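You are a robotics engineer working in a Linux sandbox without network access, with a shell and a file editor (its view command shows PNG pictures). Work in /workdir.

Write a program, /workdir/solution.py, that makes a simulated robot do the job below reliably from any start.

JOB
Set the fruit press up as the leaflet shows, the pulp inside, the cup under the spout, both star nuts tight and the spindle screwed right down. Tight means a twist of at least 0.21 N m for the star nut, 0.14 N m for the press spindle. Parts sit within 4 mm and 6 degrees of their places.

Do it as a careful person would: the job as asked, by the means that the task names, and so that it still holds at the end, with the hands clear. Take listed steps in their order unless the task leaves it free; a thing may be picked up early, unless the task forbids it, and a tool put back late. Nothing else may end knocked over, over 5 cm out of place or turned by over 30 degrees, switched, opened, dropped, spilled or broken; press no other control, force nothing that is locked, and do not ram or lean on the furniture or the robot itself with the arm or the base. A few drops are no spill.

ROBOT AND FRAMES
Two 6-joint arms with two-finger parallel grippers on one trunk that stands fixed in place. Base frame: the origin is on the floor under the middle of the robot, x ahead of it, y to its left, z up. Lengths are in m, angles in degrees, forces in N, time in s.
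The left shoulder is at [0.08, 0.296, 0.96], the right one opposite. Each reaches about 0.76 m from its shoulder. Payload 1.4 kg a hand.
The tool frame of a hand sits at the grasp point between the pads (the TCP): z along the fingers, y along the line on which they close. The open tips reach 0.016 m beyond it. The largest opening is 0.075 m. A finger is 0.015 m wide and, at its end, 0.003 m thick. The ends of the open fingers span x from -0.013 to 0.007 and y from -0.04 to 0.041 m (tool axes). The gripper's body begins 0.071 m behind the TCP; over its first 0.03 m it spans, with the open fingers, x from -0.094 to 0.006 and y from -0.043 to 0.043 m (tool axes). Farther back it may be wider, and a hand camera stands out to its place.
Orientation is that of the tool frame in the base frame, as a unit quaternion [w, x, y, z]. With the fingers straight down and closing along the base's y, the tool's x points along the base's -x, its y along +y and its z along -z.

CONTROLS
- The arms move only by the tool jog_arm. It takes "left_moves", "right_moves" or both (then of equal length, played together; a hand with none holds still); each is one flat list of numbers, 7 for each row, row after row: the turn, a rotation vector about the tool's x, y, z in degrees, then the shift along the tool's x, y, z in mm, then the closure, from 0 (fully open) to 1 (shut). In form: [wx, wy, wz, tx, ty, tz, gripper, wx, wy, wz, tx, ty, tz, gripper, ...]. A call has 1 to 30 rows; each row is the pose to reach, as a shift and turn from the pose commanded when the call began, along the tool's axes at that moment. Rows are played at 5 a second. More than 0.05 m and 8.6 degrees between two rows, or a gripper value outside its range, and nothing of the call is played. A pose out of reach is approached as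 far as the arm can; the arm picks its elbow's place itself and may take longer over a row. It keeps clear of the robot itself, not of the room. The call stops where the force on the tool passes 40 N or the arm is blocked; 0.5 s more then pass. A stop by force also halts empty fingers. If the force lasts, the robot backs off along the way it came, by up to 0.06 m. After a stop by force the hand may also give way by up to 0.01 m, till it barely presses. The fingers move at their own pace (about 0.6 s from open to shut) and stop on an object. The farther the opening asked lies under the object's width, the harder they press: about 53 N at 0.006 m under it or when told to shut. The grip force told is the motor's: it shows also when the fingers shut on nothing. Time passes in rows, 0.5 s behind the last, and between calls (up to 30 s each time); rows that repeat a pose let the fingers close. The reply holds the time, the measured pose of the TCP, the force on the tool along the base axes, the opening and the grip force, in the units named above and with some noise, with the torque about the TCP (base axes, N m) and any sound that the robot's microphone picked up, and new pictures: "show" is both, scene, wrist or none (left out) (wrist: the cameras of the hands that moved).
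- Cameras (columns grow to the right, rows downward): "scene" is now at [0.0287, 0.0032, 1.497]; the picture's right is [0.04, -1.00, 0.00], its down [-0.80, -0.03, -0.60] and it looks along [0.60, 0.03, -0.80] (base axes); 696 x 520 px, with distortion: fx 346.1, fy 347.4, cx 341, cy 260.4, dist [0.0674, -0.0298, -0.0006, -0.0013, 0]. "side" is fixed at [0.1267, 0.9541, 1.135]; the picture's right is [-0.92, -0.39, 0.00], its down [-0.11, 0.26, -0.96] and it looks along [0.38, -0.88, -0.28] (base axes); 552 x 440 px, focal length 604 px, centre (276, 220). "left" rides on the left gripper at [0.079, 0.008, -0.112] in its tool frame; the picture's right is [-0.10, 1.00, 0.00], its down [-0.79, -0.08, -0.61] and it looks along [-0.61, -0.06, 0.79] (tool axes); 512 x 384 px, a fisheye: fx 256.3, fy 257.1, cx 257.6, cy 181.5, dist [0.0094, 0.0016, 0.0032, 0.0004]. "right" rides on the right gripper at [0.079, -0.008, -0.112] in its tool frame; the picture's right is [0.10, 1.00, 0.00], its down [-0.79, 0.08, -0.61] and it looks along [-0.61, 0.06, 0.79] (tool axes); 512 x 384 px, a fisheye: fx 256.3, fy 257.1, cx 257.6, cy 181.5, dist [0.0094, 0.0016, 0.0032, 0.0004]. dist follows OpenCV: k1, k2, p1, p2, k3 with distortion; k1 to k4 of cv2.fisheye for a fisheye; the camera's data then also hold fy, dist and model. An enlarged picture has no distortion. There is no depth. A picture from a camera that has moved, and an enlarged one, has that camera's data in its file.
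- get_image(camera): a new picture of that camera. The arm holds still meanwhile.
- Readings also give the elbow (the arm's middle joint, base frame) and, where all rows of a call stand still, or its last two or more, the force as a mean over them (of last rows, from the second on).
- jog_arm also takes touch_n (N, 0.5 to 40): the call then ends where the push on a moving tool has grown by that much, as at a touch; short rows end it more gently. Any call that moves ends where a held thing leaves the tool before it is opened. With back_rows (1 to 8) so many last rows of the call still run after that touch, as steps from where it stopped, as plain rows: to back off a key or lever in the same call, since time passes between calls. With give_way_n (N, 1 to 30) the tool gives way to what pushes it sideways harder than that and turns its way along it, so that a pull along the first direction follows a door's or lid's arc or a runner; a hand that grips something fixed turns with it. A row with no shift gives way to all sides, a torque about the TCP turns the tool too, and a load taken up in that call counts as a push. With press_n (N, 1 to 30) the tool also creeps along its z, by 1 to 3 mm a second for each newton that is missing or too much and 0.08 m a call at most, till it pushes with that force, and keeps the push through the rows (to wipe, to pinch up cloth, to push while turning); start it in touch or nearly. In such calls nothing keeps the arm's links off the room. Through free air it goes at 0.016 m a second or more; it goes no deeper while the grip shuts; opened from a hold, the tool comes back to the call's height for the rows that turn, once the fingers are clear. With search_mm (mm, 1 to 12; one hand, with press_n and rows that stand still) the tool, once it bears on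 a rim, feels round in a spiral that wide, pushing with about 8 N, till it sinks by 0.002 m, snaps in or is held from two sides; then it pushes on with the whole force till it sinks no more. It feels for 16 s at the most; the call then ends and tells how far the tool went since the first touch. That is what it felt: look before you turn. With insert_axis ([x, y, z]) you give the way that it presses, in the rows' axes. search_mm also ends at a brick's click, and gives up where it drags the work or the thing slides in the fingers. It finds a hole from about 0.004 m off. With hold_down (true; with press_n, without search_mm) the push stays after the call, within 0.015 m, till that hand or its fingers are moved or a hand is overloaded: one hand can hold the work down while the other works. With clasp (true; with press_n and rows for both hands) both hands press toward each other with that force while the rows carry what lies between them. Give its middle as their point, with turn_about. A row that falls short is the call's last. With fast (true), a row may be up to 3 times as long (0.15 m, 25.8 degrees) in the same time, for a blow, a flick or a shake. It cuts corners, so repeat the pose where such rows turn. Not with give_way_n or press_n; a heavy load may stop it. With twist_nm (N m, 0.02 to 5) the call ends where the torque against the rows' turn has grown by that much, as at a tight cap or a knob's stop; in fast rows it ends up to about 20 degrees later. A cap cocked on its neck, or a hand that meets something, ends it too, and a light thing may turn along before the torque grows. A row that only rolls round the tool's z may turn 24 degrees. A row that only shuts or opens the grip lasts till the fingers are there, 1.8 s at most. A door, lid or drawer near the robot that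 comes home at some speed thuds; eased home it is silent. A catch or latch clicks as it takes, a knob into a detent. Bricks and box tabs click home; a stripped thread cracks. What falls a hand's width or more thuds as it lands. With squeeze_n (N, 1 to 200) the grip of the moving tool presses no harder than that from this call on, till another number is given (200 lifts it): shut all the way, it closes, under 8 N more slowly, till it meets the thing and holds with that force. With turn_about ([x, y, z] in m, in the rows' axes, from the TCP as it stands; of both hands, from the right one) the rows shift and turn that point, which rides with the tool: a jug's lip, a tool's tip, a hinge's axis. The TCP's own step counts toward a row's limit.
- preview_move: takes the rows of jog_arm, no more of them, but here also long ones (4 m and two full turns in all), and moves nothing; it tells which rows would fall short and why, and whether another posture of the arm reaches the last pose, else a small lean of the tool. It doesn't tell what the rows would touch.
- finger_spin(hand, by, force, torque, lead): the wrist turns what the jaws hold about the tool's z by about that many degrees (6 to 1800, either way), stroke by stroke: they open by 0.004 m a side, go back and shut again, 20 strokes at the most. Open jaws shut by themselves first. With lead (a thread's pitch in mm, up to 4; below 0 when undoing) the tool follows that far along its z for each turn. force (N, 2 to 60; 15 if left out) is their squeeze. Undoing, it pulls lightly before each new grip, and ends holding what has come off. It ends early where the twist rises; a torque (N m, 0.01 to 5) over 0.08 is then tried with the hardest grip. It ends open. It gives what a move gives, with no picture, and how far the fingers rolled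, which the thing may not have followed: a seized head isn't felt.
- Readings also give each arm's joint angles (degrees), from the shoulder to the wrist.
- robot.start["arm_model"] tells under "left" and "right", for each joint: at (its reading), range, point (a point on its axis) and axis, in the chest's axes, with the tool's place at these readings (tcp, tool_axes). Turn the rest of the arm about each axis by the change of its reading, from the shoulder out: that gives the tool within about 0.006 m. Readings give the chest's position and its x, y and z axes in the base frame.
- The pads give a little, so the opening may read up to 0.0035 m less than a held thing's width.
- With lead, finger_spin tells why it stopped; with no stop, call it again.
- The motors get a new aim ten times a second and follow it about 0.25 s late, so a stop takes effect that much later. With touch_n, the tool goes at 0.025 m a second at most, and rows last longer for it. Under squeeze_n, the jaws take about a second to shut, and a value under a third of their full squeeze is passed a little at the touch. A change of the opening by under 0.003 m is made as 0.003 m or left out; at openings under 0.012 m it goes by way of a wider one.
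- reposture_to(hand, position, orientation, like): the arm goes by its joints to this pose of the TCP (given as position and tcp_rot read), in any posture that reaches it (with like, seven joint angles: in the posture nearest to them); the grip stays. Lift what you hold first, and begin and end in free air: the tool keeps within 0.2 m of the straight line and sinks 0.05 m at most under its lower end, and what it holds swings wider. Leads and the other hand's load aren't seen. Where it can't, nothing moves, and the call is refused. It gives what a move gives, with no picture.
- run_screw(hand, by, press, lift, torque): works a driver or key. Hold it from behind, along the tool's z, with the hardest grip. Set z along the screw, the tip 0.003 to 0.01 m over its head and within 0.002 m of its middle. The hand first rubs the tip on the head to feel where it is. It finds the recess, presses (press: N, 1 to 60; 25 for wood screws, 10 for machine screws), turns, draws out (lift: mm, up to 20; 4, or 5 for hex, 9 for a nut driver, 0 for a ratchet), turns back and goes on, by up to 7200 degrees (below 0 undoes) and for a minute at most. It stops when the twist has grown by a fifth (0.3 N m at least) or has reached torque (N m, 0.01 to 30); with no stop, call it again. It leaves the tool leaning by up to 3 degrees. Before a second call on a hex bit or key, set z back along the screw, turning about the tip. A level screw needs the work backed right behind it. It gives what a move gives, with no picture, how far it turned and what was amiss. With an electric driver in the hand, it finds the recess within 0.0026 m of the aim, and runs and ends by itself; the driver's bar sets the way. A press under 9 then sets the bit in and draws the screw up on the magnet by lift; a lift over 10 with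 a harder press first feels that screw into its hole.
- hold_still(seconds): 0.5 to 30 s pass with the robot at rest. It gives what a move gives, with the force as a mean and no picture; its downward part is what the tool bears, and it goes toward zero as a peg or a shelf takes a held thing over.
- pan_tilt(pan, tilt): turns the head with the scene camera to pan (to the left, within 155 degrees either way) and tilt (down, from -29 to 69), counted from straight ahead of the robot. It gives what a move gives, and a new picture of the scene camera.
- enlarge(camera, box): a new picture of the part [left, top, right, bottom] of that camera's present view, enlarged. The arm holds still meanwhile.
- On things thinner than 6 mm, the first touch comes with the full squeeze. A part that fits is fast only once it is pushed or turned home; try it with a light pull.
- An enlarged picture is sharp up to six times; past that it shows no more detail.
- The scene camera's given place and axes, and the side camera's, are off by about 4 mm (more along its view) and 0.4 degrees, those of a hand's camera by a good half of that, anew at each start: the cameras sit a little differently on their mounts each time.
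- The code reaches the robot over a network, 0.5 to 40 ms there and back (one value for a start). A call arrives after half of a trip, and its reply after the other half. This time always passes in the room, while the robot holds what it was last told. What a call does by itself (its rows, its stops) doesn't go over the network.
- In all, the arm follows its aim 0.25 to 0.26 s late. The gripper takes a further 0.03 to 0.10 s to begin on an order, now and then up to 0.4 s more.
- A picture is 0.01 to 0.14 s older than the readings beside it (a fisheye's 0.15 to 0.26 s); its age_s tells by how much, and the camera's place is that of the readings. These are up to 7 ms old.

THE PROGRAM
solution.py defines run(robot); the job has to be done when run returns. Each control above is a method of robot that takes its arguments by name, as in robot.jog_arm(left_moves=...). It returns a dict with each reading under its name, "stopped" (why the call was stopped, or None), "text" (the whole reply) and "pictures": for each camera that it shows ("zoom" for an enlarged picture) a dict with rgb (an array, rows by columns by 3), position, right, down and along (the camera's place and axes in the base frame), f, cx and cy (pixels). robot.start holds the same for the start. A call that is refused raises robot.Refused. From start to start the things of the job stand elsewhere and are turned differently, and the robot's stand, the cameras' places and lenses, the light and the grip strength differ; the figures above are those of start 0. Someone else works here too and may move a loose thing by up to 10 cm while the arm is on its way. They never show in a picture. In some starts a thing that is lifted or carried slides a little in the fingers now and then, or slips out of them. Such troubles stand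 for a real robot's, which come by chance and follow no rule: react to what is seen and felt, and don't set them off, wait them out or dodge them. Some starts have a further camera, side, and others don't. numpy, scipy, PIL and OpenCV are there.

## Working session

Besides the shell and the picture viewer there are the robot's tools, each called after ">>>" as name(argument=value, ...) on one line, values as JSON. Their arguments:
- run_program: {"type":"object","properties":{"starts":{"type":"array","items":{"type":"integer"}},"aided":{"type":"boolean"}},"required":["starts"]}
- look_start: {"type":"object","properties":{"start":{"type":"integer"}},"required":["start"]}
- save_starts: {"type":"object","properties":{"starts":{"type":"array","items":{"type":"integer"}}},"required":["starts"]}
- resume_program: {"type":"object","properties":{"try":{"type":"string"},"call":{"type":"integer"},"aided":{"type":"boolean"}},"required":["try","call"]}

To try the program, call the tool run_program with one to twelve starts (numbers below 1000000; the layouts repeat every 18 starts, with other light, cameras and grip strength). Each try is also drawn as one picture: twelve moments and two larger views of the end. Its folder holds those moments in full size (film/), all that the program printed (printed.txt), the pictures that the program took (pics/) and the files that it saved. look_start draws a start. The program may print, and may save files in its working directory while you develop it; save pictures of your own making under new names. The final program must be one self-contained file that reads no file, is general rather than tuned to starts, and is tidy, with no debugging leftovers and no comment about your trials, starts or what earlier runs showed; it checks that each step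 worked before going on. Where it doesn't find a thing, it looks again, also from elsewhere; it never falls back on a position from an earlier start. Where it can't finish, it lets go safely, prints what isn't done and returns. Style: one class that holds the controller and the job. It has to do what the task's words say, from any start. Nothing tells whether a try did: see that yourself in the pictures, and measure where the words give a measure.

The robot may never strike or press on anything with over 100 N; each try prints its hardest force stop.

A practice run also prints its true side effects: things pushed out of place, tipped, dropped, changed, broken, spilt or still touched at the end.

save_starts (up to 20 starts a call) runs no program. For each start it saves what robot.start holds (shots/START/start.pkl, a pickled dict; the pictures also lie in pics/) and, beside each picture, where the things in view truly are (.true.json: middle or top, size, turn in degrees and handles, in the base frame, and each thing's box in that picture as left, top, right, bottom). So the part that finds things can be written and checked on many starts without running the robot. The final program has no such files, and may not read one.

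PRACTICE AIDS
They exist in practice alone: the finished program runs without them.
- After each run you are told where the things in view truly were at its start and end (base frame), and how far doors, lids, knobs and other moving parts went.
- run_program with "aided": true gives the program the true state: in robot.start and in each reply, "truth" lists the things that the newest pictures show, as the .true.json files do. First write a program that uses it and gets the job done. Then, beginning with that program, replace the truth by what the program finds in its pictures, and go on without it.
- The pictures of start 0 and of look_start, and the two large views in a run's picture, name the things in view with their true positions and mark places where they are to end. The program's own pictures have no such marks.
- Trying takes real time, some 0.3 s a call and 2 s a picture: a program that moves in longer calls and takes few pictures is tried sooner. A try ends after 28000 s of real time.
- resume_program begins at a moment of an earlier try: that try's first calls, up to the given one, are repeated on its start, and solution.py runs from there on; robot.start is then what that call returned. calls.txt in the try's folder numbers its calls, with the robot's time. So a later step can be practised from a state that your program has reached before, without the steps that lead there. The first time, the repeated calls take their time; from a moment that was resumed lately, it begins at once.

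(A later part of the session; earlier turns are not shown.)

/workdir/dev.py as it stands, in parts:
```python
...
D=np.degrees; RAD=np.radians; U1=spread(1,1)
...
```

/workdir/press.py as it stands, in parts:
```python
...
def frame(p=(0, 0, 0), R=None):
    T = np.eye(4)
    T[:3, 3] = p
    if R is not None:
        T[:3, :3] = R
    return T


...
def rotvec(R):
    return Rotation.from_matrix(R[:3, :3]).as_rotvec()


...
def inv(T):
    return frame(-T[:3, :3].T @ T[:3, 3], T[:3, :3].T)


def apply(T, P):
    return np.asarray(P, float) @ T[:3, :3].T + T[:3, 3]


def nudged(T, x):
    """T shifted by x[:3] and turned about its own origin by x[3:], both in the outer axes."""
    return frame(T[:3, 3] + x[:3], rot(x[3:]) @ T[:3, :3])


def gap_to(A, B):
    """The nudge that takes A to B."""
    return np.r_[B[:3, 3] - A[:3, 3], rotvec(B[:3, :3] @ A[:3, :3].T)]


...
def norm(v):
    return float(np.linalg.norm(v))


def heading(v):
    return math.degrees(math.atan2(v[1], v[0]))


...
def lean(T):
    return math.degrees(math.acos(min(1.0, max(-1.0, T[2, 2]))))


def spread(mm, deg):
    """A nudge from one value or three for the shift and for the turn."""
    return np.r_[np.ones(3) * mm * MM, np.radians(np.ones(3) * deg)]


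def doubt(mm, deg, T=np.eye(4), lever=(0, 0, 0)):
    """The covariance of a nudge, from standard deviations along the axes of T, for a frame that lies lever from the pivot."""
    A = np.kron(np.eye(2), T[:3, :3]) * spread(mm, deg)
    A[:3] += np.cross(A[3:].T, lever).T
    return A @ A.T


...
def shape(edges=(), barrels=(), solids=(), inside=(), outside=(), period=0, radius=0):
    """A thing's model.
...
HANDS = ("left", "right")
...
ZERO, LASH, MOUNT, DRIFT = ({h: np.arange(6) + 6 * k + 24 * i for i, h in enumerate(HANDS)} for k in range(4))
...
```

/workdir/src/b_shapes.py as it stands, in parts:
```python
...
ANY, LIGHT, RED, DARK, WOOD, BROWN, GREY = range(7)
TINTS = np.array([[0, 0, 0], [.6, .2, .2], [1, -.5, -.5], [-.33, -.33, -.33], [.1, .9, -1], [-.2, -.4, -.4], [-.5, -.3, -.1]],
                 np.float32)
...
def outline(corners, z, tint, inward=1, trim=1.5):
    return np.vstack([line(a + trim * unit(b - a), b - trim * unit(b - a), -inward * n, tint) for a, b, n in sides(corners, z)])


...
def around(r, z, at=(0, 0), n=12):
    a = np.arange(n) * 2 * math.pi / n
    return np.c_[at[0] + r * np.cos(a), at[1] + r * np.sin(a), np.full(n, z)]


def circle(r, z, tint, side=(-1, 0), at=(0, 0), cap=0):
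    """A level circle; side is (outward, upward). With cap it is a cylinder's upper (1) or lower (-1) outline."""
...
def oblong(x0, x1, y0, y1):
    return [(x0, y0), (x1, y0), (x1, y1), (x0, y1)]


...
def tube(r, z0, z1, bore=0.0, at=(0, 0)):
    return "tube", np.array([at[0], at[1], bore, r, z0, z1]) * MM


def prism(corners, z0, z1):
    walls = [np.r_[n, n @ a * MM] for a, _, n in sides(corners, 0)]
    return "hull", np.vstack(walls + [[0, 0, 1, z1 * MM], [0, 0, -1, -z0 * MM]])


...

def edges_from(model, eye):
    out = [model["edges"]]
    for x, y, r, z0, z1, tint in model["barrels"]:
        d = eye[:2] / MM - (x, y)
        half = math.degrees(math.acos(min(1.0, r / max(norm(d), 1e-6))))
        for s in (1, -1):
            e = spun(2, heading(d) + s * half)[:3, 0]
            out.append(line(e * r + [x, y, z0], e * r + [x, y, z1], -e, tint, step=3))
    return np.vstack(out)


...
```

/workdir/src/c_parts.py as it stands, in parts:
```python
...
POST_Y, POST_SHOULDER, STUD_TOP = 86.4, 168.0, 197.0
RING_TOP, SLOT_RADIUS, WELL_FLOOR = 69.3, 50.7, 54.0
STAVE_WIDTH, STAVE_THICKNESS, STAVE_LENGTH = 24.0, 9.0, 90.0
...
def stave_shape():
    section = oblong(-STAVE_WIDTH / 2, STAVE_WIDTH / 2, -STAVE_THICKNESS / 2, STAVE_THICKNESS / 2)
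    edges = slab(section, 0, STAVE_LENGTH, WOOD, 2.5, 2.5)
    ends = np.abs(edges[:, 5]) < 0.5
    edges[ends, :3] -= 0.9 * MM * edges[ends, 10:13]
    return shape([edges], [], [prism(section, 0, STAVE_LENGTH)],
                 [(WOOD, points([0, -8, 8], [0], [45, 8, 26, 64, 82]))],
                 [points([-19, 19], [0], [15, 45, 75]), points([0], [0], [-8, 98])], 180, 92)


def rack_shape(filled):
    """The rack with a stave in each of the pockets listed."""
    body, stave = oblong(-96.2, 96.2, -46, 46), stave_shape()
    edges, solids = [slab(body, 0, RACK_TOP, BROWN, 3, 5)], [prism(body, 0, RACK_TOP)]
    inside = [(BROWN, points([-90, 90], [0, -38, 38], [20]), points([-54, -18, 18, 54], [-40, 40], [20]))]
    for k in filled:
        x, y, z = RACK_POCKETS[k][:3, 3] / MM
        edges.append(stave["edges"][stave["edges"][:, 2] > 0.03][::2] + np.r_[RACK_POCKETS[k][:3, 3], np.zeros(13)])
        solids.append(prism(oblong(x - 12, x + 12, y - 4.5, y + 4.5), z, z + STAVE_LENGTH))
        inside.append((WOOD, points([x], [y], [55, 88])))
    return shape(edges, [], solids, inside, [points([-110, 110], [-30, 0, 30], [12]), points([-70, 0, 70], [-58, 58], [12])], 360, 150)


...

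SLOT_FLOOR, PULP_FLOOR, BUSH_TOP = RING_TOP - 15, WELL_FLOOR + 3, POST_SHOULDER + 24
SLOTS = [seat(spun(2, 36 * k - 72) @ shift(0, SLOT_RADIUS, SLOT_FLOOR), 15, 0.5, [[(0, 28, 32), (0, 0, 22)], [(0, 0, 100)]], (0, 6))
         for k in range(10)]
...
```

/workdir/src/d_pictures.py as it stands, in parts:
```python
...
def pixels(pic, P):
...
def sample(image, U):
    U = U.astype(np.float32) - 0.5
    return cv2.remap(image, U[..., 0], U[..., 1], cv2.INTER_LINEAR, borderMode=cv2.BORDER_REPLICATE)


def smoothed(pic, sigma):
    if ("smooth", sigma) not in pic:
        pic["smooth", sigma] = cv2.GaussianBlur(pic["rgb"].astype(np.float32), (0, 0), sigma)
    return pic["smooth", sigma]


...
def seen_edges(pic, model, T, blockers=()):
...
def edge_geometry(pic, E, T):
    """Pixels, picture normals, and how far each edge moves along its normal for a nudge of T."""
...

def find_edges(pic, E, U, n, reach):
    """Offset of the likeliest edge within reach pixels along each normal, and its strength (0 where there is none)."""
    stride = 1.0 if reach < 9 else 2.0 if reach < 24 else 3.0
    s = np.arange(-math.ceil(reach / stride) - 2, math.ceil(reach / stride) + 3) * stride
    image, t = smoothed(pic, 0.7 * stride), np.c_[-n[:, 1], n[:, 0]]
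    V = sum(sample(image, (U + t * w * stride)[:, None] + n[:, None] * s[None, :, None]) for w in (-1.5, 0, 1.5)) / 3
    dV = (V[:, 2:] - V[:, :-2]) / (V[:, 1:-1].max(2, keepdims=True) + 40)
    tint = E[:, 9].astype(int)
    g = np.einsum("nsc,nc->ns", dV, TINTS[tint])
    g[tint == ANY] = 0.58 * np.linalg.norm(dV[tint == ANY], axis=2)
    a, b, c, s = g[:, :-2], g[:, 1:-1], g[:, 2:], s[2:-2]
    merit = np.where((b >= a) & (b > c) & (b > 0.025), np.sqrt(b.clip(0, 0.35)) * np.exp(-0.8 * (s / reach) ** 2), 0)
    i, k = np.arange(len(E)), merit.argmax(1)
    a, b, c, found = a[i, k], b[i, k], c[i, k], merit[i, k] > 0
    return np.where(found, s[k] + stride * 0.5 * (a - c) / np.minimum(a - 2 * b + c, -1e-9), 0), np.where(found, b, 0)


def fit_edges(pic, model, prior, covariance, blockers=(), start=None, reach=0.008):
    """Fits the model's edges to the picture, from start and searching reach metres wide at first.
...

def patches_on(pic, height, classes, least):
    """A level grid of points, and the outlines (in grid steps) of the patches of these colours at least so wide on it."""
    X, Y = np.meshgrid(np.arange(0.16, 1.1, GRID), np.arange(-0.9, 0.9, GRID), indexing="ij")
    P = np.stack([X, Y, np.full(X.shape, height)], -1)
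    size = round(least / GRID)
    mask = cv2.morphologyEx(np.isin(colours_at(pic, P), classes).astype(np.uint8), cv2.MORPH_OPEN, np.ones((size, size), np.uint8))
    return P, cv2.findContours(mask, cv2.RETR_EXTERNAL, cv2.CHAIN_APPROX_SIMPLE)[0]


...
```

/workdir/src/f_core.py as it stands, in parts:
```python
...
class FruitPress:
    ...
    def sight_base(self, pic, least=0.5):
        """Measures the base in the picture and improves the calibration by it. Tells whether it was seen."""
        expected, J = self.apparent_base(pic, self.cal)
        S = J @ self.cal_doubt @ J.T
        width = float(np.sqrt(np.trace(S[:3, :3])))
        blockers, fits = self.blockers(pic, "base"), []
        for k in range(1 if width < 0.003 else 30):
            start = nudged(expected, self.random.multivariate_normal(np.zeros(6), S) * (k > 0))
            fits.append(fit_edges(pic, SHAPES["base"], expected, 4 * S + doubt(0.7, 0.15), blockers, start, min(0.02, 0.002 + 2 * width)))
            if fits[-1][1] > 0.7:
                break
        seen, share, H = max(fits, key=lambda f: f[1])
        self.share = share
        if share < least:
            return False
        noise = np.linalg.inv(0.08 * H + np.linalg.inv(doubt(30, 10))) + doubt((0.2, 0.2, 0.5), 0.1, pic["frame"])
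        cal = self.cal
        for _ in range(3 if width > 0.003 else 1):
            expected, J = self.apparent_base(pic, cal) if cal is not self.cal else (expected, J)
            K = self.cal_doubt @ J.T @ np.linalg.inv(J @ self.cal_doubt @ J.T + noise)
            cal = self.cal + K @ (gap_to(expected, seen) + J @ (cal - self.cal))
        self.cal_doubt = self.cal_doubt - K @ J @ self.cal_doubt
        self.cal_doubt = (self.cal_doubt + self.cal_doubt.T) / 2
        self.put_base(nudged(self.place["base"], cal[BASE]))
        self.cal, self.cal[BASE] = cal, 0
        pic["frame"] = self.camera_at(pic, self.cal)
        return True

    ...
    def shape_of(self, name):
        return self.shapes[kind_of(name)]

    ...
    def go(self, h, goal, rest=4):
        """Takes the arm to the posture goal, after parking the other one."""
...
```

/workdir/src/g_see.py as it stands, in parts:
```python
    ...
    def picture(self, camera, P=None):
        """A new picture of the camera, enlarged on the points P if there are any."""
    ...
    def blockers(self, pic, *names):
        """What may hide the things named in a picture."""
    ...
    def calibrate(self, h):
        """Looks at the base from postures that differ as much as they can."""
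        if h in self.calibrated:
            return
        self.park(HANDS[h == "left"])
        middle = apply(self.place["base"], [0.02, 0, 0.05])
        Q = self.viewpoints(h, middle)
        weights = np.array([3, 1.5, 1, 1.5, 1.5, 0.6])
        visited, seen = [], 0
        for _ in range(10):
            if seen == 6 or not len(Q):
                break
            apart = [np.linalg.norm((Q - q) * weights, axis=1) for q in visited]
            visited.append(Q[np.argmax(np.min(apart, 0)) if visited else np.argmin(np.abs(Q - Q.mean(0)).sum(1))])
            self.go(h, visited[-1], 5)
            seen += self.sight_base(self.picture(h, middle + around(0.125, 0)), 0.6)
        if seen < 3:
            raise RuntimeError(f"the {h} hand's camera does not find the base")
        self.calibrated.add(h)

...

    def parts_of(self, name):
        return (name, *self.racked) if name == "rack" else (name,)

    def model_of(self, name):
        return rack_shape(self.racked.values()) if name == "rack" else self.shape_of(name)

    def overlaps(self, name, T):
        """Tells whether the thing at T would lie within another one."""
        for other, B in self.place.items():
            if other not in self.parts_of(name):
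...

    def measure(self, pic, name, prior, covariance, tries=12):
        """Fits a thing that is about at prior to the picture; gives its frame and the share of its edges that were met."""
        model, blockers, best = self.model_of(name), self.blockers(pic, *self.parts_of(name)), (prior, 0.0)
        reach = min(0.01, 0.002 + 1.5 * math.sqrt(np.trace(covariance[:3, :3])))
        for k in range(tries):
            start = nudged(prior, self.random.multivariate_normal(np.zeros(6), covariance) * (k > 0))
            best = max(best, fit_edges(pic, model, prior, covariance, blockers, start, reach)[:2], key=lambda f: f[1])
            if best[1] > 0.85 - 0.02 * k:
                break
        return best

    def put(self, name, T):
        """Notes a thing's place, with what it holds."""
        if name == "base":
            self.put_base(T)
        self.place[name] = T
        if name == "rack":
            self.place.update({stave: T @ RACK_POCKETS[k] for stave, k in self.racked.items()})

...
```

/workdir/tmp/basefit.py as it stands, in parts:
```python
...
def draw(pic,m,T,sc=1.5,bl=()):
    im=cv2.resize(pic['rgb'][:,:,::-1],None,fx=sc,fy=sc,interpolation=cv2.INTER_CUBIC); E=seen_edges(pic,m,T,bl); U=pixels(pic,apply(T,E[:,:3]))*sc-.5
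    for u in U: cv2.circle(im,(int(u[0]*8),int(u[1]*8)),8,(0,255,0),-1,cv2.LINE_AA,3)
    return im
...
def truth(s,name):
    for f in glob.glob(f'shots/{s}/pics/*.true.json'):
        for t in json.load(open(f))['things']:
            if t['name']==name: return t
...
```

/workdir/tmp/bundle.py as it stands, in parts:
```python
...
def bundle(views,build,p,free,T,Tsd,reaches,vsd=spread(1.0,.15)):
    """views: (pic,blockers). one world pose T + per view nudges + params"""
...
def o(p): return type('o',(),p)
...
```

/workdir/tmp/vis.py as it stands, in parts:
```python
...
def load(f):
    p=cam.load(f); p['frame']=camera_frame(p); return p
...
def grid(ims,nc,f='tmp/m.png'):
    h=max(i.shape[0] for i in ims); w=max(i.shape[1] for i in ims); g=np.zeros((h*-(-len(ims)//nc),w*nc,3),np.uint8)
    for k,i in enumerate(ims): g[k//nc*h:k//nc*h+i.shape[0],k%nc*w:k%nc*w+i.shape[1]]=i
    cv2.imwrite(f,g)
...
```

```bash
cd /workdir; cat runs/013_start4/log.txt | cut -c1-150; cd runs/013_start4/fit; ls *.jpg | tr '\n' ' '
```

```text
[4 11s]   base scene True share 0.87 moved -1.4 -0.1 2.4 0.3 -0.1 0.0 | base -2.0 -3.8 0.8 0.0
[7 11s] []
[9 21s]   base left True share 0.95 moved 13.2 -1.7 2.6 0.9 -2.1 -3.1 | base 0.9 -1.3 -0.1 -0.1
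[11 26s]   base left True share 0.82 moved -3.3 4.9 -5.3 0.8 0.7 -0.1 | base 0.6 1.2 -0.3 -0.1
[14 33s]   base left True share 0.81 moved -1.2 3.7 1.8 0.3 0.4 -0.2 | base 0.3 -0.7 -1.6 0.0
[16 40s]   base left True share 0.81 moved 1.5 -0.2 2.0 0.0 -0.2 -0.0 | base -1.3 0.4 1.0 0.0
[18 44s]   base left True share 0.83 moved 0.8 -0.8 0.9 -0.2 -0.0 0.2 | base -0.9 1.3 0.2 0.0
[20 50s]   base left True share 0.91 moved 2.8 -2.0 0.5 -0.3 -0.1 -0.1 | base 0.8 -0.8 2.4 -0.0
[23 63s]   base right True share 0.90 moved 5.0 -10.5 -12.5 -2.3 1.4 2.5 | base 2.4 3.7 0.5 0.5
[25 67s]   base right True share 0.82 moved -4.4 1.6 -3.9 -1.1 1.3 0.6 | base 2.0 3.2 -0.0 0.6
[27 74s]   base right True share 0.83 moved 5.7 2.3 6.0 0.1 -0.3 0.2 | base 3.8 6.6 -0.9 0.8
[29 79s]   base right True share 0.77 moved 0.7 0.3 -1.9 -0.1 0.1 -0.0 | base 0.1 0.2 -0.8 0.0
[31 83s]   base right True share 0.81 moved -0.3 0.4 -0.6 0.0 0.1 0.0 | base 0.2 0.3 -0.4 0.0
[33 88s]   base right True share 0.94 moved -1.6 -0.6 -0.7 -0.0 0.3 0.1 | base 0.0 -0.1 -1.1 0.1
[35 94s]   measure rack 0.87 2.2 11.4 -0.0 -0.1 -0.0 1.6
[35 94s]   measure beam 0.78 16.1 9.1 -0.0 0.0 -0.0 1.6
[35 94s]   measure plate 0.72 13.5 12.1 -0.0 -0.0 0.0 0.0
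[35 94s]   measure hoop 0.58 4.0 6.2 -0.0 -0.0 0.0 0.0
[35 94s]   measure strainer 0.68 10.5 6.9 -0.0 -0.0 0.0 -0.0
[35 94s]   measure parcel 0.60 6.1 16.0 0.0 -0.0 -0.0 0.0
[35 94s]   measure block 1.00 1.1 14.4 -0.0 0.0 -0.0 1.2
[35 94s]   measure cup 0.64 18.4 12.9 0.0 0.0 0.0 -0.0
[35 94s]   measure spindle 0.93 4.9 17.7 0.0 0.0 -0.0 1.8
[35 94s]   measure nut0 1.00 4.0 8.5 0.0 -0.0 -0.0 0.0
[35 94s]   measure nut1 1.00 9.8 8.7 0.0 -0.0 -0.0 0.0
[35 94s] CHECKPOINT cal cpu 10
[35 94s] strainer right tilt 0 w 4.5 drop 10 via (0, 0, 35) effort 2.0
[37 101s]   measure strainer 0.33 5.5 0.1 -0.0 0.1 -0.0 0.0
[37 101s] not taken
[37 101s] parcel left tilt 30 w 59 drop 0 via (0, 0, 35) effort 0.7
[40 112s]   measure parcel 0.41 5.4 6.7 0.2 0.0 -0.0 0.0
[40 112s] not taken
[40 112s] stave2 left tilt 18 w 9 drop 0 via (0, 28, 32) effort 0.7
[42 117s]   measure rack 0.59 -4.5 0.1 0.2 0.7 0.7 0.7
[44 120s]   glide 2.5 -0.1 -30.8 err 0.1 0.7 -1.0 -0.0 0.2 -0.1 F -0.9 0.6 4.1 
[44 120s]   settle True 0 0.1 0.7 -1.0 -0.0 0.2 -0.1 -> 0.1 0.7 -1.0 -0.0 0.2 -0.1
[45 122s]   close 1 gap 8.4 38.1
[49 131s]   base left True share 0.84 moved 1.2 0.0 0.6 -0.2 -0.1 0.0 | base 0.2 -0.4 -0.3 0.0
[49 131s]   measure stave2 0.76 -0.3 -0.8 -0.1 -0.3 0.0 -1.6
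[51 134s]   glide 0.3 -1.0 -1.2 err -1.9 0.5 -3.4 -0.0 0.2 0.0 F -2.0 2.3 2.5 
[52 134s]   base left True share 0.76 moved 0.1 -0.1 -0.0 -0.1 -0.0 0.0 | base 0.0 -0.0 0.0 0.0
[52 134s]   measure stave2 0.86 0.2 -0.0 -0.0 -0.0 -0.3 0.1
[53 136s]   settle True 1 -1.8 0.4 -3.4 0.0 -0.1 0.1 -> -0.1 0.3 1.0 -0.1 -0.8 -0.4
[54 138s]   glide 1.2 -0.4 -10.0 err -0.0 -0.2 0.3 0.0 -0.1 -0.2 F -7.5 1.2 0.1 
[55 140s]   glide 0.2 0.2 -9.3 err -0.5 -0.0 -0.6 0.0 -0.1 0.1 F -1.2 0.7 3.4 
[55 140s] lowered True
[57 143s]   glide 0.0 0.0 30.0 err 0.3 0.3 -0.5 0.1 0.1 -0.0 F -0.7 0.4 -2.9 
[58 143s]   base left True share 0.82 moved -0.4 0.2 -0.1 0.0 0.1 0.0 | base 0.0 -0.1 0.3 -0.0
[58 143s]   measure stave2 0.93 -0.3 -0.1 0.3 0.1 0.0 0.3
[58 143s] CHECKPOINT stave2 cpu 13
[58 143s] stave7 left tilt 18 w 9 drop 0 via (0, 28, 32) effort 0.6
[61 152s]   measure rack 0.81 0.0 -0.0 -0.3 0.1 0.2 0.0
[63 155s]   glide 1.8 0.0 -31.9 err 0.7 -0.3 0.8 -0.1 0.1 -0.0 F -0.9 -1.1 4.1 
[63 155s]   settle True 0 0.7 -0.3 0.7 -0.1 0.1 -0.0 -> 0.7 -0.3 0.7 -0.1 0.1 -0.0
[64 156s]   close 1 gap 8.4 39.4
[68 170s]   base left True share 0.85 moved 0.1 -1.3 0.5 -0.1 -0.0 0.0 | base -0.4 0.2 -0.5 0.1
[68 170s]   measure stave7 0.75 -1.5 2.7 -0.6 2.0 0.6 -1.6
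[70 173s]   glide 0.0 -0.6 -3.7 err 1.3 -0.9 0.9 -0.2 -0.2 0.1 F 0.0 -0.4 2.4 
[71 173s]   base left True share 0.77 moved 0.0 -0.6 0.4 -0.1 -0.0 -0.0 | base -0.0 0.0 -0.2 -0.0
[71 173s]   measure stave7 0.77 -0.2 0.6 -0.0 0.4 0.2 0.2
[72 175s]   settle True 1 1.1 0.2 0.6 0.3 -0.0 0.3 -> 0.2 0.0 0.7 0.2 0.2 0.8
[73 177s]   glide -0.6 0.3 -9.7 err -1.1 1.5 -1.7 0.1 0.2 0.1 F -0.8 -1.2 3.2 
[74 179s]   glide 0.8 -1.3 -7.3 err -0.8 1.2 0.4 0.1 0.3 0.3 F 0.9 0.0 2.4 
[74 179s] lowered True
[76 182s]   glide 0.0 0.0 30.0 err -0.6 0.4 -2.9 0.3 0.4 -0.0 F 0.4 -0.1 -4.0 
[77 182s]   base left True share 0.77 moved 0.1 -0.1 0.2 -0.0 0.0 0.0 | base -0.0 -0.0 -0.1 0.0
[77 182s]   measure stave7 0.84 -0.2 -0.2 2.1 1.1 0.6 0.9
[77 182s] CHECKPOINT stave7 cpu 19
0000.jpg 0004.jpg 0009.jpg 0011.jpg 0014.jpg 0016.jpg 0018.jpg 0020.jpg 0023.jpg 0025.jpg 0027.jpg 0029.jpg 0031.jpg 0033.jpg 0037.jpg 0040.jpg 0042.jpg 0049.jpg 0052.jpg 0058.jpg 0061.jpg 0068.jpg 0071.jpg 0077.jpg 
```

```bash
cd /workdir && cat > tmp/fits.py <<'E'
import sys,glob,cv2,numpy as np
# fits.py run scale ncols n1 n2 ...
run,sc,nc=sys.argv[1],float(sys.argv[2]),int(sys.argv[3]); ims=[]
for n in sys.argv[4:]:
    r,n=(n.split(':') if ':' in n else (run,n))
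    f=glob.glob(f'/workdir/runs/*{r}/fit/{int(n):04d}.jpg')+glob.glob(f'/workdir/runs/*{r}/pics/{int(n):03d}_*.png')
    im=cv2.resize(cv2.imread(f[0]),None,fx=sc,fy=sc,interpolation=cv2.INTER_AREA); cv2.putText(im,n,(3,14),0,.5,(0,0,255),2); ims.append(im)
h=max(i.shape[0] for i in ims); w=max(i.shape[1] for i in ims); g=np.zeros((h*-(-len(ims)//nc),w*nc,3),np.uint8)
for k,i in enumerate(ims): g[k//nc*h:k//nc*h+i.shape[0],k%nc*w:k%nc*w+i.shape[1]]=i
cv2.imwrite('/workdir/tmp/m.png',g)
E
python tmp/fits.py 013_start4 0.9 3 37 40 42 52 58 71
```

```text
(no output)
```

View /workdir/tmp/m.png

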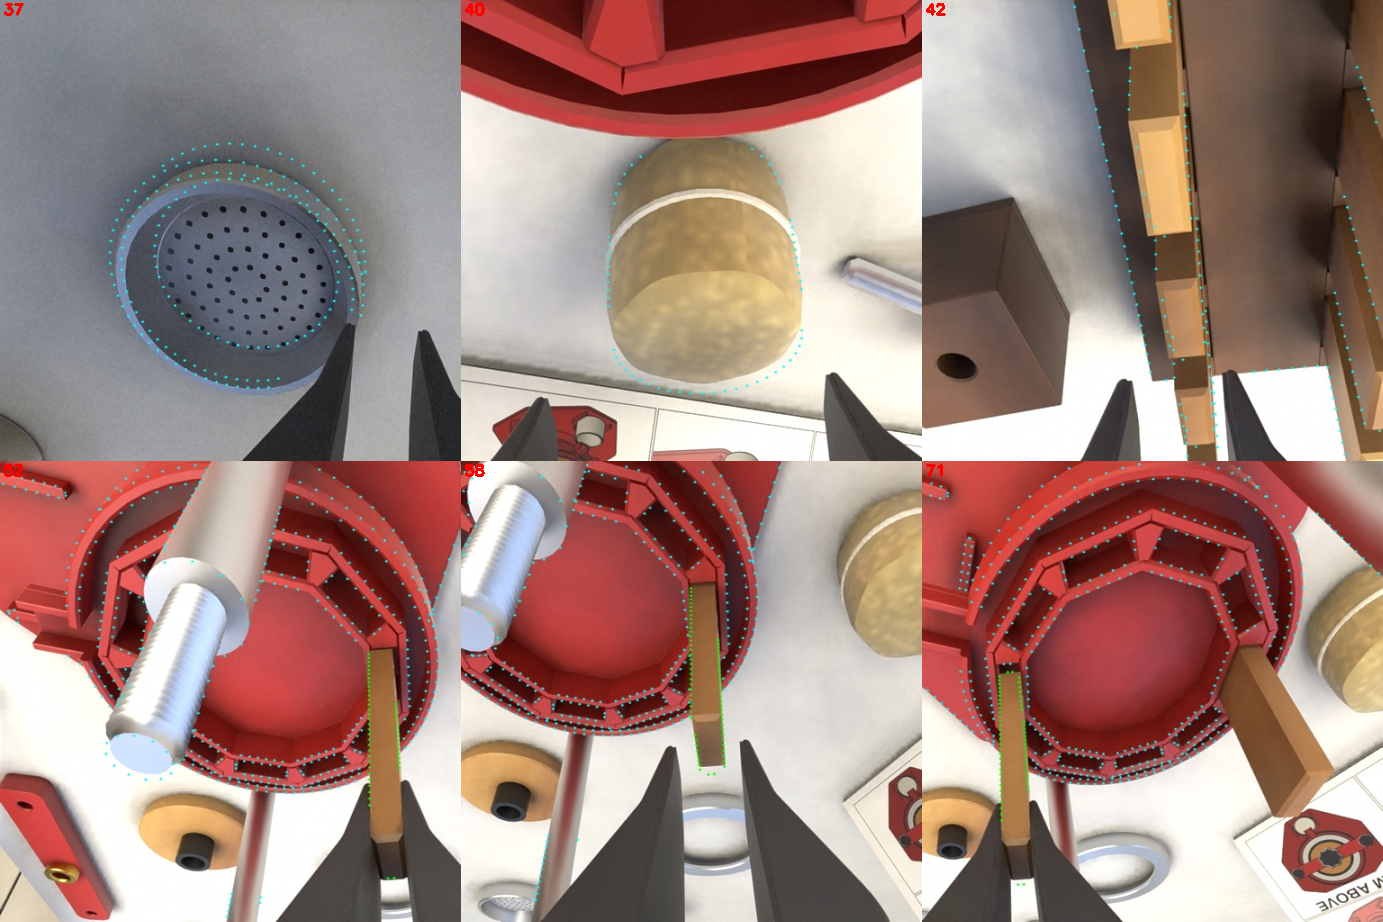

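```bash
cd /workdir && python - <<'E'
s=open('src/d_pictures.py').read()
s=s.replace('''def find_edges(pic, E, U, n, reach):''','''def contrast(E, step, level):
    """How strongly each colour step (edge, place, colour) at this level of brightness speaks for its edge."""
    step, tint = step / (level.max(2, keepdims=True) + 40), E[:, 9].astype(int)
    g = np.einsum("nsc,nc->ns", step, TINTS[tint])
    g[tint == ANY] = 0.58 * np.linalg.norm(step[tint == ANY], axis=2)
    return g


def likely_frames(pic, model, prior, covariance, blockers, random, count):
    """Of many frames drawn around prior, those at which the model's edges meet the most contrast."""
    E = seen_edges(pic, model, prior, blockers)
    if len(E) < 12:
        return []
    E = E[::1 + len(E) // 160]
    n, P = edge_geometry(pic, E, prior)[1], apply(prior, E[:, :3])
    X = random.multivariate_normal(np.zeros(6), 1.5 * covariance, 900)
    moves = X[:, :3] + np.cross(X[:, 3:], (P - prior[:3, 3])[:, None])
    U = pixels(pic, P[:, None] + moves)
    width = float(np.clip(round(0.12 * np.einsum("ni,nsi->ns", n, U).std(1).mean()), 1, 6))
    a, b = (sample(smoothed(pic, 0.7 * width), U + s * width * n[:, None]) for s in (1, -1))
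    score = np.sqrt(contrast(E, a - b, (a + b) / 2).clip(0, 0.15)).mean(0)
    best = []
    for i in np.argsort(-score)[:100]:
        if len(best) < count and all(np.abs(U[:, i] - U[:, k]).mean() > 1.5 * width for k in best):
            best.append(i)
    return [nudged(prior, X[i]) for i in best]


def find_edges(pic, E, U, n, reach):''')
s=s.replace('''    dV = (V[:, 2:] - V[:, :-2]) / (V[:, 1:-1].max(2, keepdims=True) + 40)
    tint = E[:, 9].astype(int)
    g = np.einsum("nsc,nc->ns", dV, TINTS[tint])
    g[tint == ANY] = 0.58 * np.linalg.norm(dV[tint == ANY], axis=2)
''','''    g = contrast(E, V[:, 2:] - V[:, :-2], V[:, 1:-1])
''')
s=s.replace('''def patches_on(''','''def best_fit(pic, model, prior, covariance, blockers, random):
    """Fits the model from prior and, unless that meets nearly all its edges, from other likely frames."""
    width = math.sqrt(np.trace(covariance[:3, :3]))
    fits = [fit_edges(pic, model, prior, covariance, blockers, reach=min(0.015, 0.001 + width))]
    for start in likely_frames(pic, model, prior, covariance, blockers, random, 5) if fits[0][1] < 0.88 else ():
        fits.append(fit_edges(pic, model, prior, covariance, blockers, start, 0.001 + 0.25 * width))
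    return max(fits, key=lambda f: f[1] - 0.004 * gap_to(prior, f[0]) @ np.linalg.solve(covariance, gap_to(prior, f[0])))


def patches_on(''')
open('src/d_pictures.py','w').write(s)
s=open('src/g_see.py').read()
a=s.index('    def measure(self'); b=s.index('    def put(self')
s=s[:a]+'''    def measure(self, pic, name, prior, covariance):
        """Fits a thing that is about at prior to the picture; gives its frame and the share of its edges that were met."""
        return best_fit(pic, self.model_of(name), prior, covariance, self.blockers(pic, *self.parts_of(name)), self.random)[:2]

'''+s[b:]
s=s.replace('''    def parts_of(self, name):
        return (name, *self.racked) if name == "rack" else (name,)

    def model_of(self, name):
        return rack_shape(self.racked.values()) if name == "rack" else self.shape_of(name)
''','''    def parts_of(self, name):
        """A thing with those others that are measured as one with it."""
        return (name, *{"rack": self.racked, "base": [n for n in ("hoop", "beam") if n in self.seated]}.get(name, ()))

    def model_of(self, name):
        if name == "rack":
            return rack_shape(self.racked.values())
        return joined(self.shape_of(name), [(self.shape_of(n), self.seated[n]) for n in self.parts_of(name)[1:]])
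''')
s=s.replace('''            self.go(h, visited[-1], 5)
            seen += self.sight_base(self.picture(h, middle + around(0.125, 0)), 0.6)
''','''            self.go(h, visited[-1], 5)
            before = {name: inv(self.place["base"]) @ T for name, T in self.place.items()}
            seen += self.sight_base(self.picture(h, middle + around(0.125, 0)), 0.6)
            self.place = {name: self.place["base"] @ T for name, T in before.items()}
''')
open('src/g_see.py','w').write(s)
s=open('src/f_core.py').read()
a=s.index('        blockers, fits = self.blockers(pic, "base"), []'); b=s.index('        self.share = share')
s=s[:a]+'''        model, blockers = self.model_of("base"), self.blockers(pic, *self.parts_of("base"))
        for _ in range(1 if width < 0.003 else 4):
            seen, share, H = best_fit(pic, model, expected, 2 * S + doubt(0.7, 0.15), blockers, self.random)
            if share > least:
                break
'''+s[b:]
open('src/f_core.py','w').write(s)
s=open('src/b_shapes.py').read()
s=s.replace('''def edges_from(''','''def joined(model, parts):
    """The model with the edges and solids of parts (model, frame) that sit level on it."""
    edges, solids = [model["edges"]], list(model["solids"])
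    for part, T in parts:
        E = part["edges"].copy()
        for first in (0, 3, 6, 10, 13):
            E[:, first:first + 3] = E[:, first:first + 3] @ T[:3, :3].T + T[:3, 3] * (first == 0)
        edges.append(E)
        for kind, s in part["solids"]:
            if kind == "hull":
                solids.append((kind, np.c_[s[:, :3] @ T[:3, :3].T, s[:, 3] + s[:, :3] @ T[:3, :3].T @ T[:3, 3]]))
            else:
                solids.append((kind, np.r_[apply(T, [*s[:2], 0])[:2], s[2:4], s[4:] + T[2, 3]]))
    return dict(model, edges=np.vstack(edges), solids=solids)


def edges_from(''')
open('src/b_shapes.py','w').write(s)
s=open('src/c_parts.py').read()
s=s.replace('69.3, 50.7, 54.0','69.3, 50.7, 52.0').replace('SLOT_FLOOR, PULP_FLOOR, BUSH_TOP = RING_TOP - 15,','SLOT_FLOOR, PULP_FLOOR, BUSH_TOP = WELL_FLOOR,').replace('SLOT_FLOOR), 15, 0.5, [[(0, 28, 32), (0, 0, 22)]','SLOT_FLOOR), RING_TOP - SLOT_FLOOR, 0.6, [[(0, 28, 36), (0, 0, 27)]')
s=s.replace('''    return shape([edges], [], [prism(section, 0, STAVE_LENGTH)],''','''    return shape([edges, outline(oblong(-11, 11, -3.6, 3.6), STAVE_LENGTH, ANY, trim=1)], [], [prism(section, 0, STAVE_LENGTH)],''')
s=s.replace('stave["edges"][stave["edges"][:, 2] > 0.03][::2]','stave["edges"][(stave["edges"][:, 2] > 0.08) | (stave["edges"][:, 2] > 0.02) & (np.arange(len(stave["edges"])) % 3 == 0)]')
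open('src/c_parts.py','w').write(s)
E
./build.sh; cat > tmp/t1.py <<'E'
from bundle import *
rng=np.random.default_rng(0); ims=[]
L=lambda f: pickle.load(open(glob.glob(f'runs/{f}*.pkl')[0],'rb'))
def parcel(p):
    g=o(p); return shape([circle(g.r,g.h,WOOD,cap=1),circle(g.r0,0,WOOD,cap=-1),circle(g.r1,g.h-9,WOOD,cap=1)][:2],[(0,0,g.R,20,34,WOOD),(0,0,g.r1,38,47,WOOD),(0,0,g.r1,7,16,WOOD)],[tube(g.r,0,g.h)])
pic,tag,m,(prior,cov),T,bl=L('013_start4/fit/0040')
p=dict(r=26,r0=26,R=30,r1=28.8,h=54); T=best_fit(pic,parcel(p),prior,cov,bl,rng)[0]
Ts,T=bundle([(pic,bl)],parcel,p,['r','r0','r1','R'],T,spread((9,9,.3),.1),(3,2,2,1,1,.7,.7),spread(.1,.01)); ims.append(draw(pic,[(parcel(p),Ts[0])],1,bl)); print(gap_to(prior,T)*1e3)
pic,tag,m,(prior,cov),T,bl=L('013_start4/fit/0037'); t=time.time(); T,sh,H=best_fit(pic,m,prior,cov,bl,rng); print(sh,gap_to(prior,T)*1e3,time.time()-t); ims.append(draw(pic,[(m,T)],1,bl))
pic,tag,m,(prior,cov),T,bl=L('013_start4/fit/0042'); m=rack_shape(range(10)); T,sh,H=best_fit(pic,m,prior,cov,bl,rng); print(sh,gap_to(prior,T)*1e3); ims.append(draw(pic,[(m,T)],1,bl))
grid(ims,3)
E
timeout 100 python tmp/t1.py
```

```text
{'r': (np.float64(26.7), np.float64(0.3)), 'r0': (np.float64(24.9), np.float64(0.4)), 'r1': (np.float64(28.4), np.float64(0.2)), 'R': (np.float64(28.3), np.float64(0.3))} share [0.76] z 739.414597855444 lean 0.037709717632416345
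[-0.39  5.38 -0.11  0.23  0.05 -0.  ]
0.48295454545454547 [ 5.11  3.23  1.92 -1.56 -6.13  0.47] 0.17838716506958008
0.5654205607476636 [-4.37  0.23  0.   11.89  5.16 11.08]
```

View /workdir/tmp/m.png

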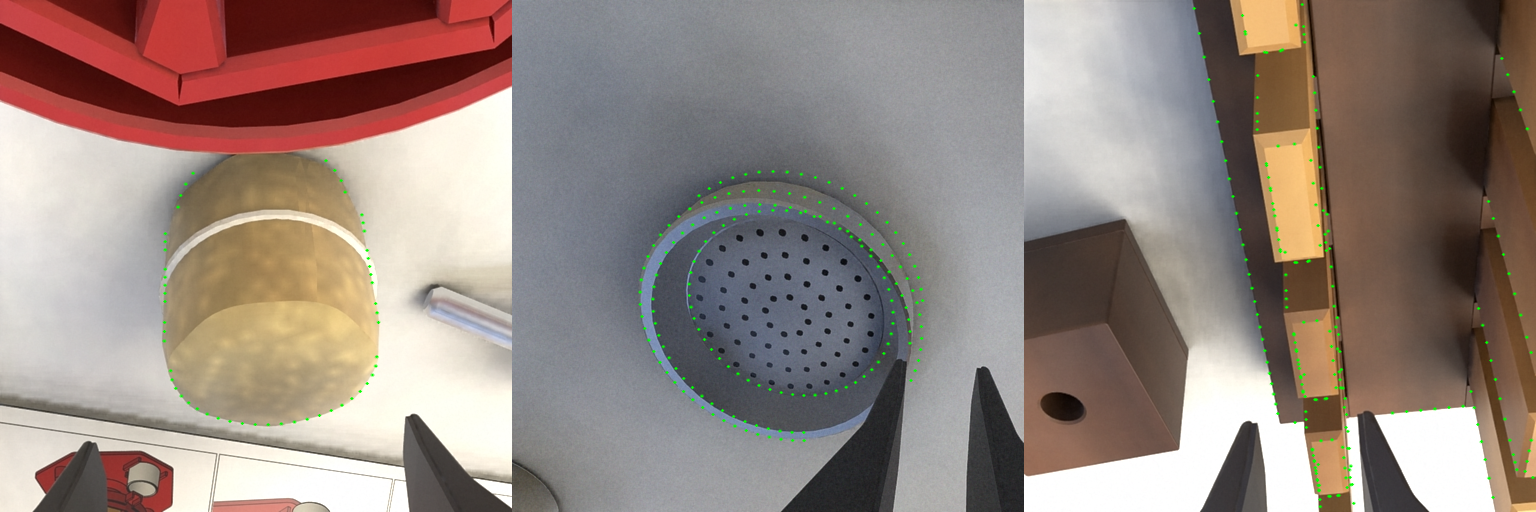

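```bash
cd /workdir && cat > tmp/t1.py <<'E'
from bundle import *
from dev import *
rng=np.random.default_rng(0); ims=[]
for s in (0,4,9,13): print(s,[truth(s,n)[0]['size'] for n in('strainer dish','apple pulp parcel','top hoop','pressing plate')])
L=lambda f: pickle.load(open(glob.glob(f'runs/{f}*.pkl')[0],'rb'))
d,n=pickle.load(open('runs/013_start4/ck/cal.pkl','rb'))
for n in('base','strainer','parcel','hoop','plate','beam','rack'): print(n,d['place'][n][:3,3]*1e3,heading(d['place'][n][:3,0]))
sd=np.sqrt(np.diag(d['cal_doubt']))
for h in HANDS: print(h,D(d['cal'][ZERO[h]]),D(sd[ZERO[h]]),D(d['cal'][LASH[h]]),d['cal'][MOUNT[h]]/U1)
print(d['cal'][MOUNT['scene']]/U1,sd[BASE]/U1)
for f in('0037','0040'):
    pic,tag,m,(prior,cov),T,bl=L('013_start4/fit/'+f); T,sh,H=best_fit(pic,m,prior,doubt((8,8,8),.4),bl,rng); print(tag,sh,T[:3,3]*1e3,lean(T),pic['frame'][:3,3]*1e3,pic['f'],D(pic['q'])); ims.append(draw(pic,[(m,T)],1,bl))
for n in (9,11,14,16,18,20,23,25,27,29,31,33): pic=L('013_start4/fit/%04d'%n)[0]; print(pic['camera'],D(pic['q']).round(),pic['lash_side'].round())
grid(ims,3)
E
timeout 100 python tmp/t1.py; cat tmp/armfit.py tmp/armmodel.py | head -60
```

```text
0 [[0.083, 0.083, 0.018], [0.06, 0.06, 0.054], [0.125, 0.125, 0.016], [0.089, 0.089, 0.034]]
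4 [[0.083, 0.083, 0.018], [0.06, 0.06, 0.054], [0.125, 0.125, 0.016], [0.089, 0.089, 0.034]]
9 [[0.083, 0.083, 0.018], [0.06, 0.06, 0.054], [0.125, 0.125, 0.016], [0.089, 0.089, 0.034]]
13 [[0.083, 0.083, 0.018], [0.06, 0.06, 0.054], [0.125, 0.125, 0.016], [0.089, 0.089, 0.034]]
base [410.12 121.99 739.5 ] -179.55021995223768
strainer [ 332.63 -322.8   739.55] -0.033532071152535044
parcel [548.6  148.46 739.52] 0.001101077209623754
hoop [ 518.33 -139.96  739.35] 0.004937350877030168
plate [356.78 -84.05 739.29] 0.000791177527160082
beam [ 244.09 -145.95  739.38] 90.79582898819379
rack [327.28 346.48 739.33] 84.14120219158174
left [ 2.94  0.11  0.62  0.5  -1.86 -2.33] [0.16 0.21 0.3  0.26 0.08 0.35] [0.19 0.12 0.11 0.05 0.03 0.07] [ 0.32  0.57 -0.83 -0.11 -0.18 -0.03]
right [ 1.29  0.07  0.25 -3.47 -0.35  1.66] [0.12 0.23 0.33 0.28 0.08 0.34] [ 0.06 -0.05  0.02  0.02  0.02 -0.01] [ 1.39  1.41 -2.57  0.09 -0.04 -0.05]
[-3.16 -5.92  7.83  0.17 -0.68 -1.49] [0.79 0.93 1.36 0.03 0.03 0.18]
strainer 0.35555555555555557 [ 332.57 -324.38  745.4 ] 0.49002651551849674 [ 259.44 -378.52  919.67] 592.7 [  6.15  11.73 134.59  36.87   0.96 -54.19]
parcel 0.6111111111111112 [554.42 155.45 735.01] 0.051819407460874524 [419.32 120.85 885.45] 601.1 [-23.84  43.49  80.79  28.89  18.8  -29.59]
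left [-29.   9. 101.  58.  -3. -11.] [-1.  1. -1. -1. -1. -1.]
left [ 13.   5. 122.  54. -42. 110.] [ 1.  1.  1. -1. -1.  1.]
left [-59.  28.  90.  70.  37. -96.] [-1.  1. -1.  1.  1. -1.]
left [-12. -18. 152.   8. -28.  57.] [ 1. -1.  1. -1. -1.  1.]
left [-50. -13. 142.  17.  30. -45.] [-1.  1. -1.  1.  1. -1.]
left [-13.   7.  96.  72. -21. 112.] [ 1.  1. -1.  1. -1.  1.]
right [52. 19. 89. 45.  2.  3.] [ 1.  1. -1. -1.  1.  1.]
right [  20.   27.   85.   63.   44. -101.] [-1.  1. -1.  1.  1. -1.]
right [ 67.  52.  51.  74. -30.  74.] [ 1.  1. -1.  1. -1.  1.]
right [ 35.  -5. 136.  12.  22. -40.] [-1. -1.  1. -1.  1. -1.]
right [ 65.  10. 122.  13. -23.  16.] [ 1.  1. -1.  0. -1.  1.]
right [48. 37. 53. 80.  5. 90.] [-1.  1. -1.  1.  1.  1.]
import sys; sys.path[:0]=['tmp','old']
from basefit import *
p=pickle.load(open('tmp/basefit.pkl','rb'))[0]; m=base(p)
s=int(sys.argv[1]); log,am=pickle.load(open(f'runs/009_start{s}/log.pkl','rb')); out=[]
fing=[prism(oblong(-30,8,30,60),-70,16),prism(oblong(-30,8,-60,-30),-70,16)]
for e in log:
    pic=e['pic']; Cf=camera_frame(pic); T0=inv(Cf)@base_true(s); sd=spread(20,4); rng=np.random.default_rng(0); best=(None,0)
    for k in range(40):
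        x=rng.normal(size=6)*spread(4,2)*(k>0); T=inv(nudged(Cf,x))@base_true(s)
        c=posefit(pic,m,T,(30,20,12,8,5,4,3,2,2),sd)
        if c[1]>best[1]: best=c
        if best[1]>0.7: break
    out.append(dict({k:v for k,v in e.items() if k!='pic'},Cf=Cf,T=best[0],q_=best[1]))
    pic.pop(('smooth',0.7),0)
print(s,np.round([o['q_'] for o in out],2))
pickle.dump((out,am),open(f'tmp/arm{s}.pkl','wb'))
import sys; sys.path[:0]=['tmp','src','.']
from basefit import *
from kin import Kin
from devlib import q2R
from scipy.optimize import least_squares
np.set_printoptions(suppress=True,linewidth=200,precision=2)
def grav(k,q):
    p,R,P,A=k.fk(q)
    pts=[((P[1]+P[2])/2,1.4,2),((P[2]+P[3])/2,1.0,3),(P[4],0.5,4),(P[5],0.4,5),(p+R@[-0.044,0,-0.09],0.7,6)]
    return np.array([sum(m*9.81*np.cross(c-P[j],[0,0,-1])@A[j] for c,m,n in pts if n>j) for j in range(6)])
for s in (12,8):
  out,am=pickle.load(open(f'tmp/arm{s}.pkl','rb'))
  for h in('left','right'):
    k=Kin(am[h],np.array([0,0,0.96])); D=[]
    for o in out:
        if o['h']!=h or o['q_']<0.8: continue
        r=o['r']; Tt=frame(r[h+'_position'],q2R(r[h+'_tcp_rot'])); q=np.radians(np.array(r[h+'_joint angles'])[[0,1,3,4,5,6]])
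        q,_=k.ik(Tt[:3,3],Tt[:3,:3],q); M=inv(Tt)@o['Cf']; D.append((q,M,o['T'],np.sign(o['q']-o['q0']),grav(k,q)))
    M=frame(np.mean([d[1][:3,3] for d in D],0),Rotation.from_matrix([d[1][:3,:3] for d in D]).mean().as_matrix())
    def res(x,use):
        r=[]
        for q,_,T,sg,g in D:
            dq=x[:6]+use[0]*x[18:24]*sg+use[1]*x[24:30]*g+use[2]*(x[30:36]*np.sin(q)+x[36:42]*np.cos(q))
            p,R=k.fk(q+np.radians(dq))[:2]; C=frame(p,R)@nudged(M,x[6:12]*spread(1,1))
            g_=gap_to(nudged(base_true(s),x[12:18]*spread(1,1))@frame((0,0,.068)),C@T@frame((0,0,.068)))/spread(1,1); r+=list(g_/[.3,.3,.3,.15,.15,.15])
        return np.r_[r,x[:6]/3,x[6:9]/3,x[9:12]/.5,x[12:15]/2,x[15:17]/.05,x[17]/.5,x[18:24]/.5,x[24:30]/.5,x[30:42]/1]
    for use in((0,0,0),(1,0,0),(1,1,0),(1,1,1)):
        f=least_squares(res,np.zeros(42),args=(use,),max_nfev=8); r=f.fun[:6*len(D)].reshape(-1,6)*[.3,.3,.3,.15,.15,.15]; x=f.x
        print(s,h,use,'rms',r.std(0))
        if use==(1,1,0): print('   off',x[:6],'cam',x[6:12],'base',x[12:18],'\n   lash',x[18:24],'sag deg/Nm',x[24:30])
        if use==(1,1,1): print('   sin',x[30:36],'cos',x[36:42])
print(M.round(4),np.array([d[4] for d in D])[:4])
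```

```bash
cd /workdir && cat > tmp/t1.py <<'E'
from bundle import *
from dev import *
rng=np.random.default_rng(0); ims=[]
L=lambda f: pickle.load(open(glob.glob(f'runs/{f}*.pkl')[0],'rb'))
pic,tag,m,(prior,cov),T,bl=L('013_start4/fit/0037'); eye=pic['frame'][:3,3]; T0=nudged(prior,np.array([5,3,2,0,0,0])*1e-3); R=[]
for k in range(150):
    st=frame(eye+(T0[:3,3]-eye)*rng.uniform(.97,1.08)+rng.normal(size=3)*.0015); R.append(fit_edges(pic,m,st,doubt(8,1.),bl,reach=.003))
R.sort(key=lambda r:-r[1])
for T,sh,H in R[:30:6]: print(round(sh,2),T[:3,3]*1e3,D(rotvec(T)))
T=R[0][0]; im=draw(pic,[(m,T)],2,bl)[280:960,180:900]; ims.append(im)
print({k:v for k,v in pic.items() if k not in('rgb','marks','frame','given')})
grid(ims,1)
E
timeout 100 python tmp/t1.py
```

```text
0.71 [ 342.32 -317.34  736.08] [-0.5   0.27 -0.  ]
0.71 [ 342.36 -317.32  736.  ] [-0.45  0.18 -0.  ]
0.7 [ 342.32 -317.34  736.08] [-0.5   0.27 -0.  ]
0.67 [ 342.46 -317.29  735.82] [-0.24 -0.06  0.  ]
0.66 [ 342.48 -317.28  735.77] [-0.18 -0.1  -0.  ]
{'position': array([ 0.26, -0.38,  0.92]), 'right': array([-0.91,  0.41,  0.06]), 'down': array([0.36, 0.72, 0.6 ]), 'along': array([ 0.2 ,  0.57, -0.8 ]), 'f': 592.7, 'cx': 431.9, 'cy': 436.7, 'age_s': 0.215, 'camera': 'right', 'q': array([ 0.11,  0.2 ,  2.35,  0.64,  0.02, -0.95]), 'lash_side': array([ 1.,  1.,  1., -1.,  1., -1.]), 'n': 37, ('smooth', 0.7): array([[[138.71, 144.93, 152.34],
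        [138.33, 144.96, 152.44],
        [137.22, 145.15, 152.24],
        ...,
        [136.97, 136.51, 140.33],
        [138.89, 138.08, 143.16],
        [138.29, 137.76, 144.24]],

       [[137.58, 144.49, 151.92],
        [137.89, 144.48, 152.08],
        [137.51, 144.28, 152.13],
        ...,
        [137.31, 137.9 , 141.06],
        [138.3 , 138.53, 143.19],
        [137.89, 138.4 , 144.06]],

       [[137.13, 144.93, 151.97],
        [137.58, 144.31, 151.89],
        [138.05, 142.96, 152.21],
        ...,
        [136.7 , 137.86, 140.45],
        [137.67, 139.01, 142.52],
        [138.05, 139.91, 143.45]],

       ...,

       [[100.47,  95.19,  89.62],
        [101.39,  96.61,  90.38],
        [102.  ,  97.58,  90.47],
        ...,
        [ 38.61,  38.65,  40.24],
        [ 39.53,  40.11,  41.61],
        [ 40.31,  40.53,  41.91]],

       [[101.59,  97.28,  90.71],
        [101.86,  98.06,  90.77],
        [101.88,  97.82,  89.69],
        ...,
        [ 38.68,  37.23,  39.84],
        [ 40.16,  39.27,  41.22],
        [ 41.58,  40.56,  41.76]],

       [[101.83,  98.73,  91.69],
        [102.04,  99.41,  91.59],
        [100.81,  97.59,  89.01],
        ...,
        [ 38.38,  36.81,  39.45],
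        [ 38.83,  38.1 ,  39.4 ],
        [ 40.29,  39.38,  39.57]]], shape=(512, 512, 3), dtype=float32), ('smooth', 1.4): array([[[137.78, 144.52, 152.1 ],
        [137.61, 144.36, 152.05],
        [137.14, 143.88, 151.86],
        ...,
        [137.49, 137.88, 141.5 ],
        [137.84, 138.13, 142.39],
        [138.  , 138.28, 142.84]],

       [[137.66, 144.41, 152.03],
        [137.55, 144.22, 152.01],
        [137.2 , 143.68, 151.87],
        ...,
        [137.53, 138.03, 141.5 ],
        [137.8 , 138.29, 142.29],
        [137.95, 138.44, 142.71]],

       [[137.32, 144.08, 151.84],
        [137.33, 143.84, 151.87],
        [137.28, 143.23, 151.84],
        ...,
        [137.65, 138.23, 141.44],
        [137.79, 138.52, 142.03],
        [137.89, 138.7 , 142.35]],

       ...,

       [[101.21,  96.57,  90.11],
        [101.24,  96.71,  90.06],
        [101.13,  96.73,  89.76],
        ...,
        [ 38.82,  38.56,  40.02],
        [ 39.33,  39.25,  40.6 ],
        [ 39.59,  39.56,  40.86]],

       [[101.47,  97.32,  90.42],
        [101.37,  97.2 ,  90.17],
        [100.94,  96.6 ,  89.39],
        ...,
        [ 38.89,  38.07,  39.84],
        [ 39.46,  38.86,  40.46],
        [ 39.74,  39.24,  40.72]],

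       [[101.57,  97.67,  90.55],
        [101.41,  97.45,  90.21],
        [100.84,  96.57,  89.22],
        ...,
        [ 38.9 ,  37.85,  39.74],
        [ 39.5 ,  38.66,  40.33],
        [ 39.79,  39.05,  40.57]]], shape=(512, 512, 3), dtype=float32)}
```

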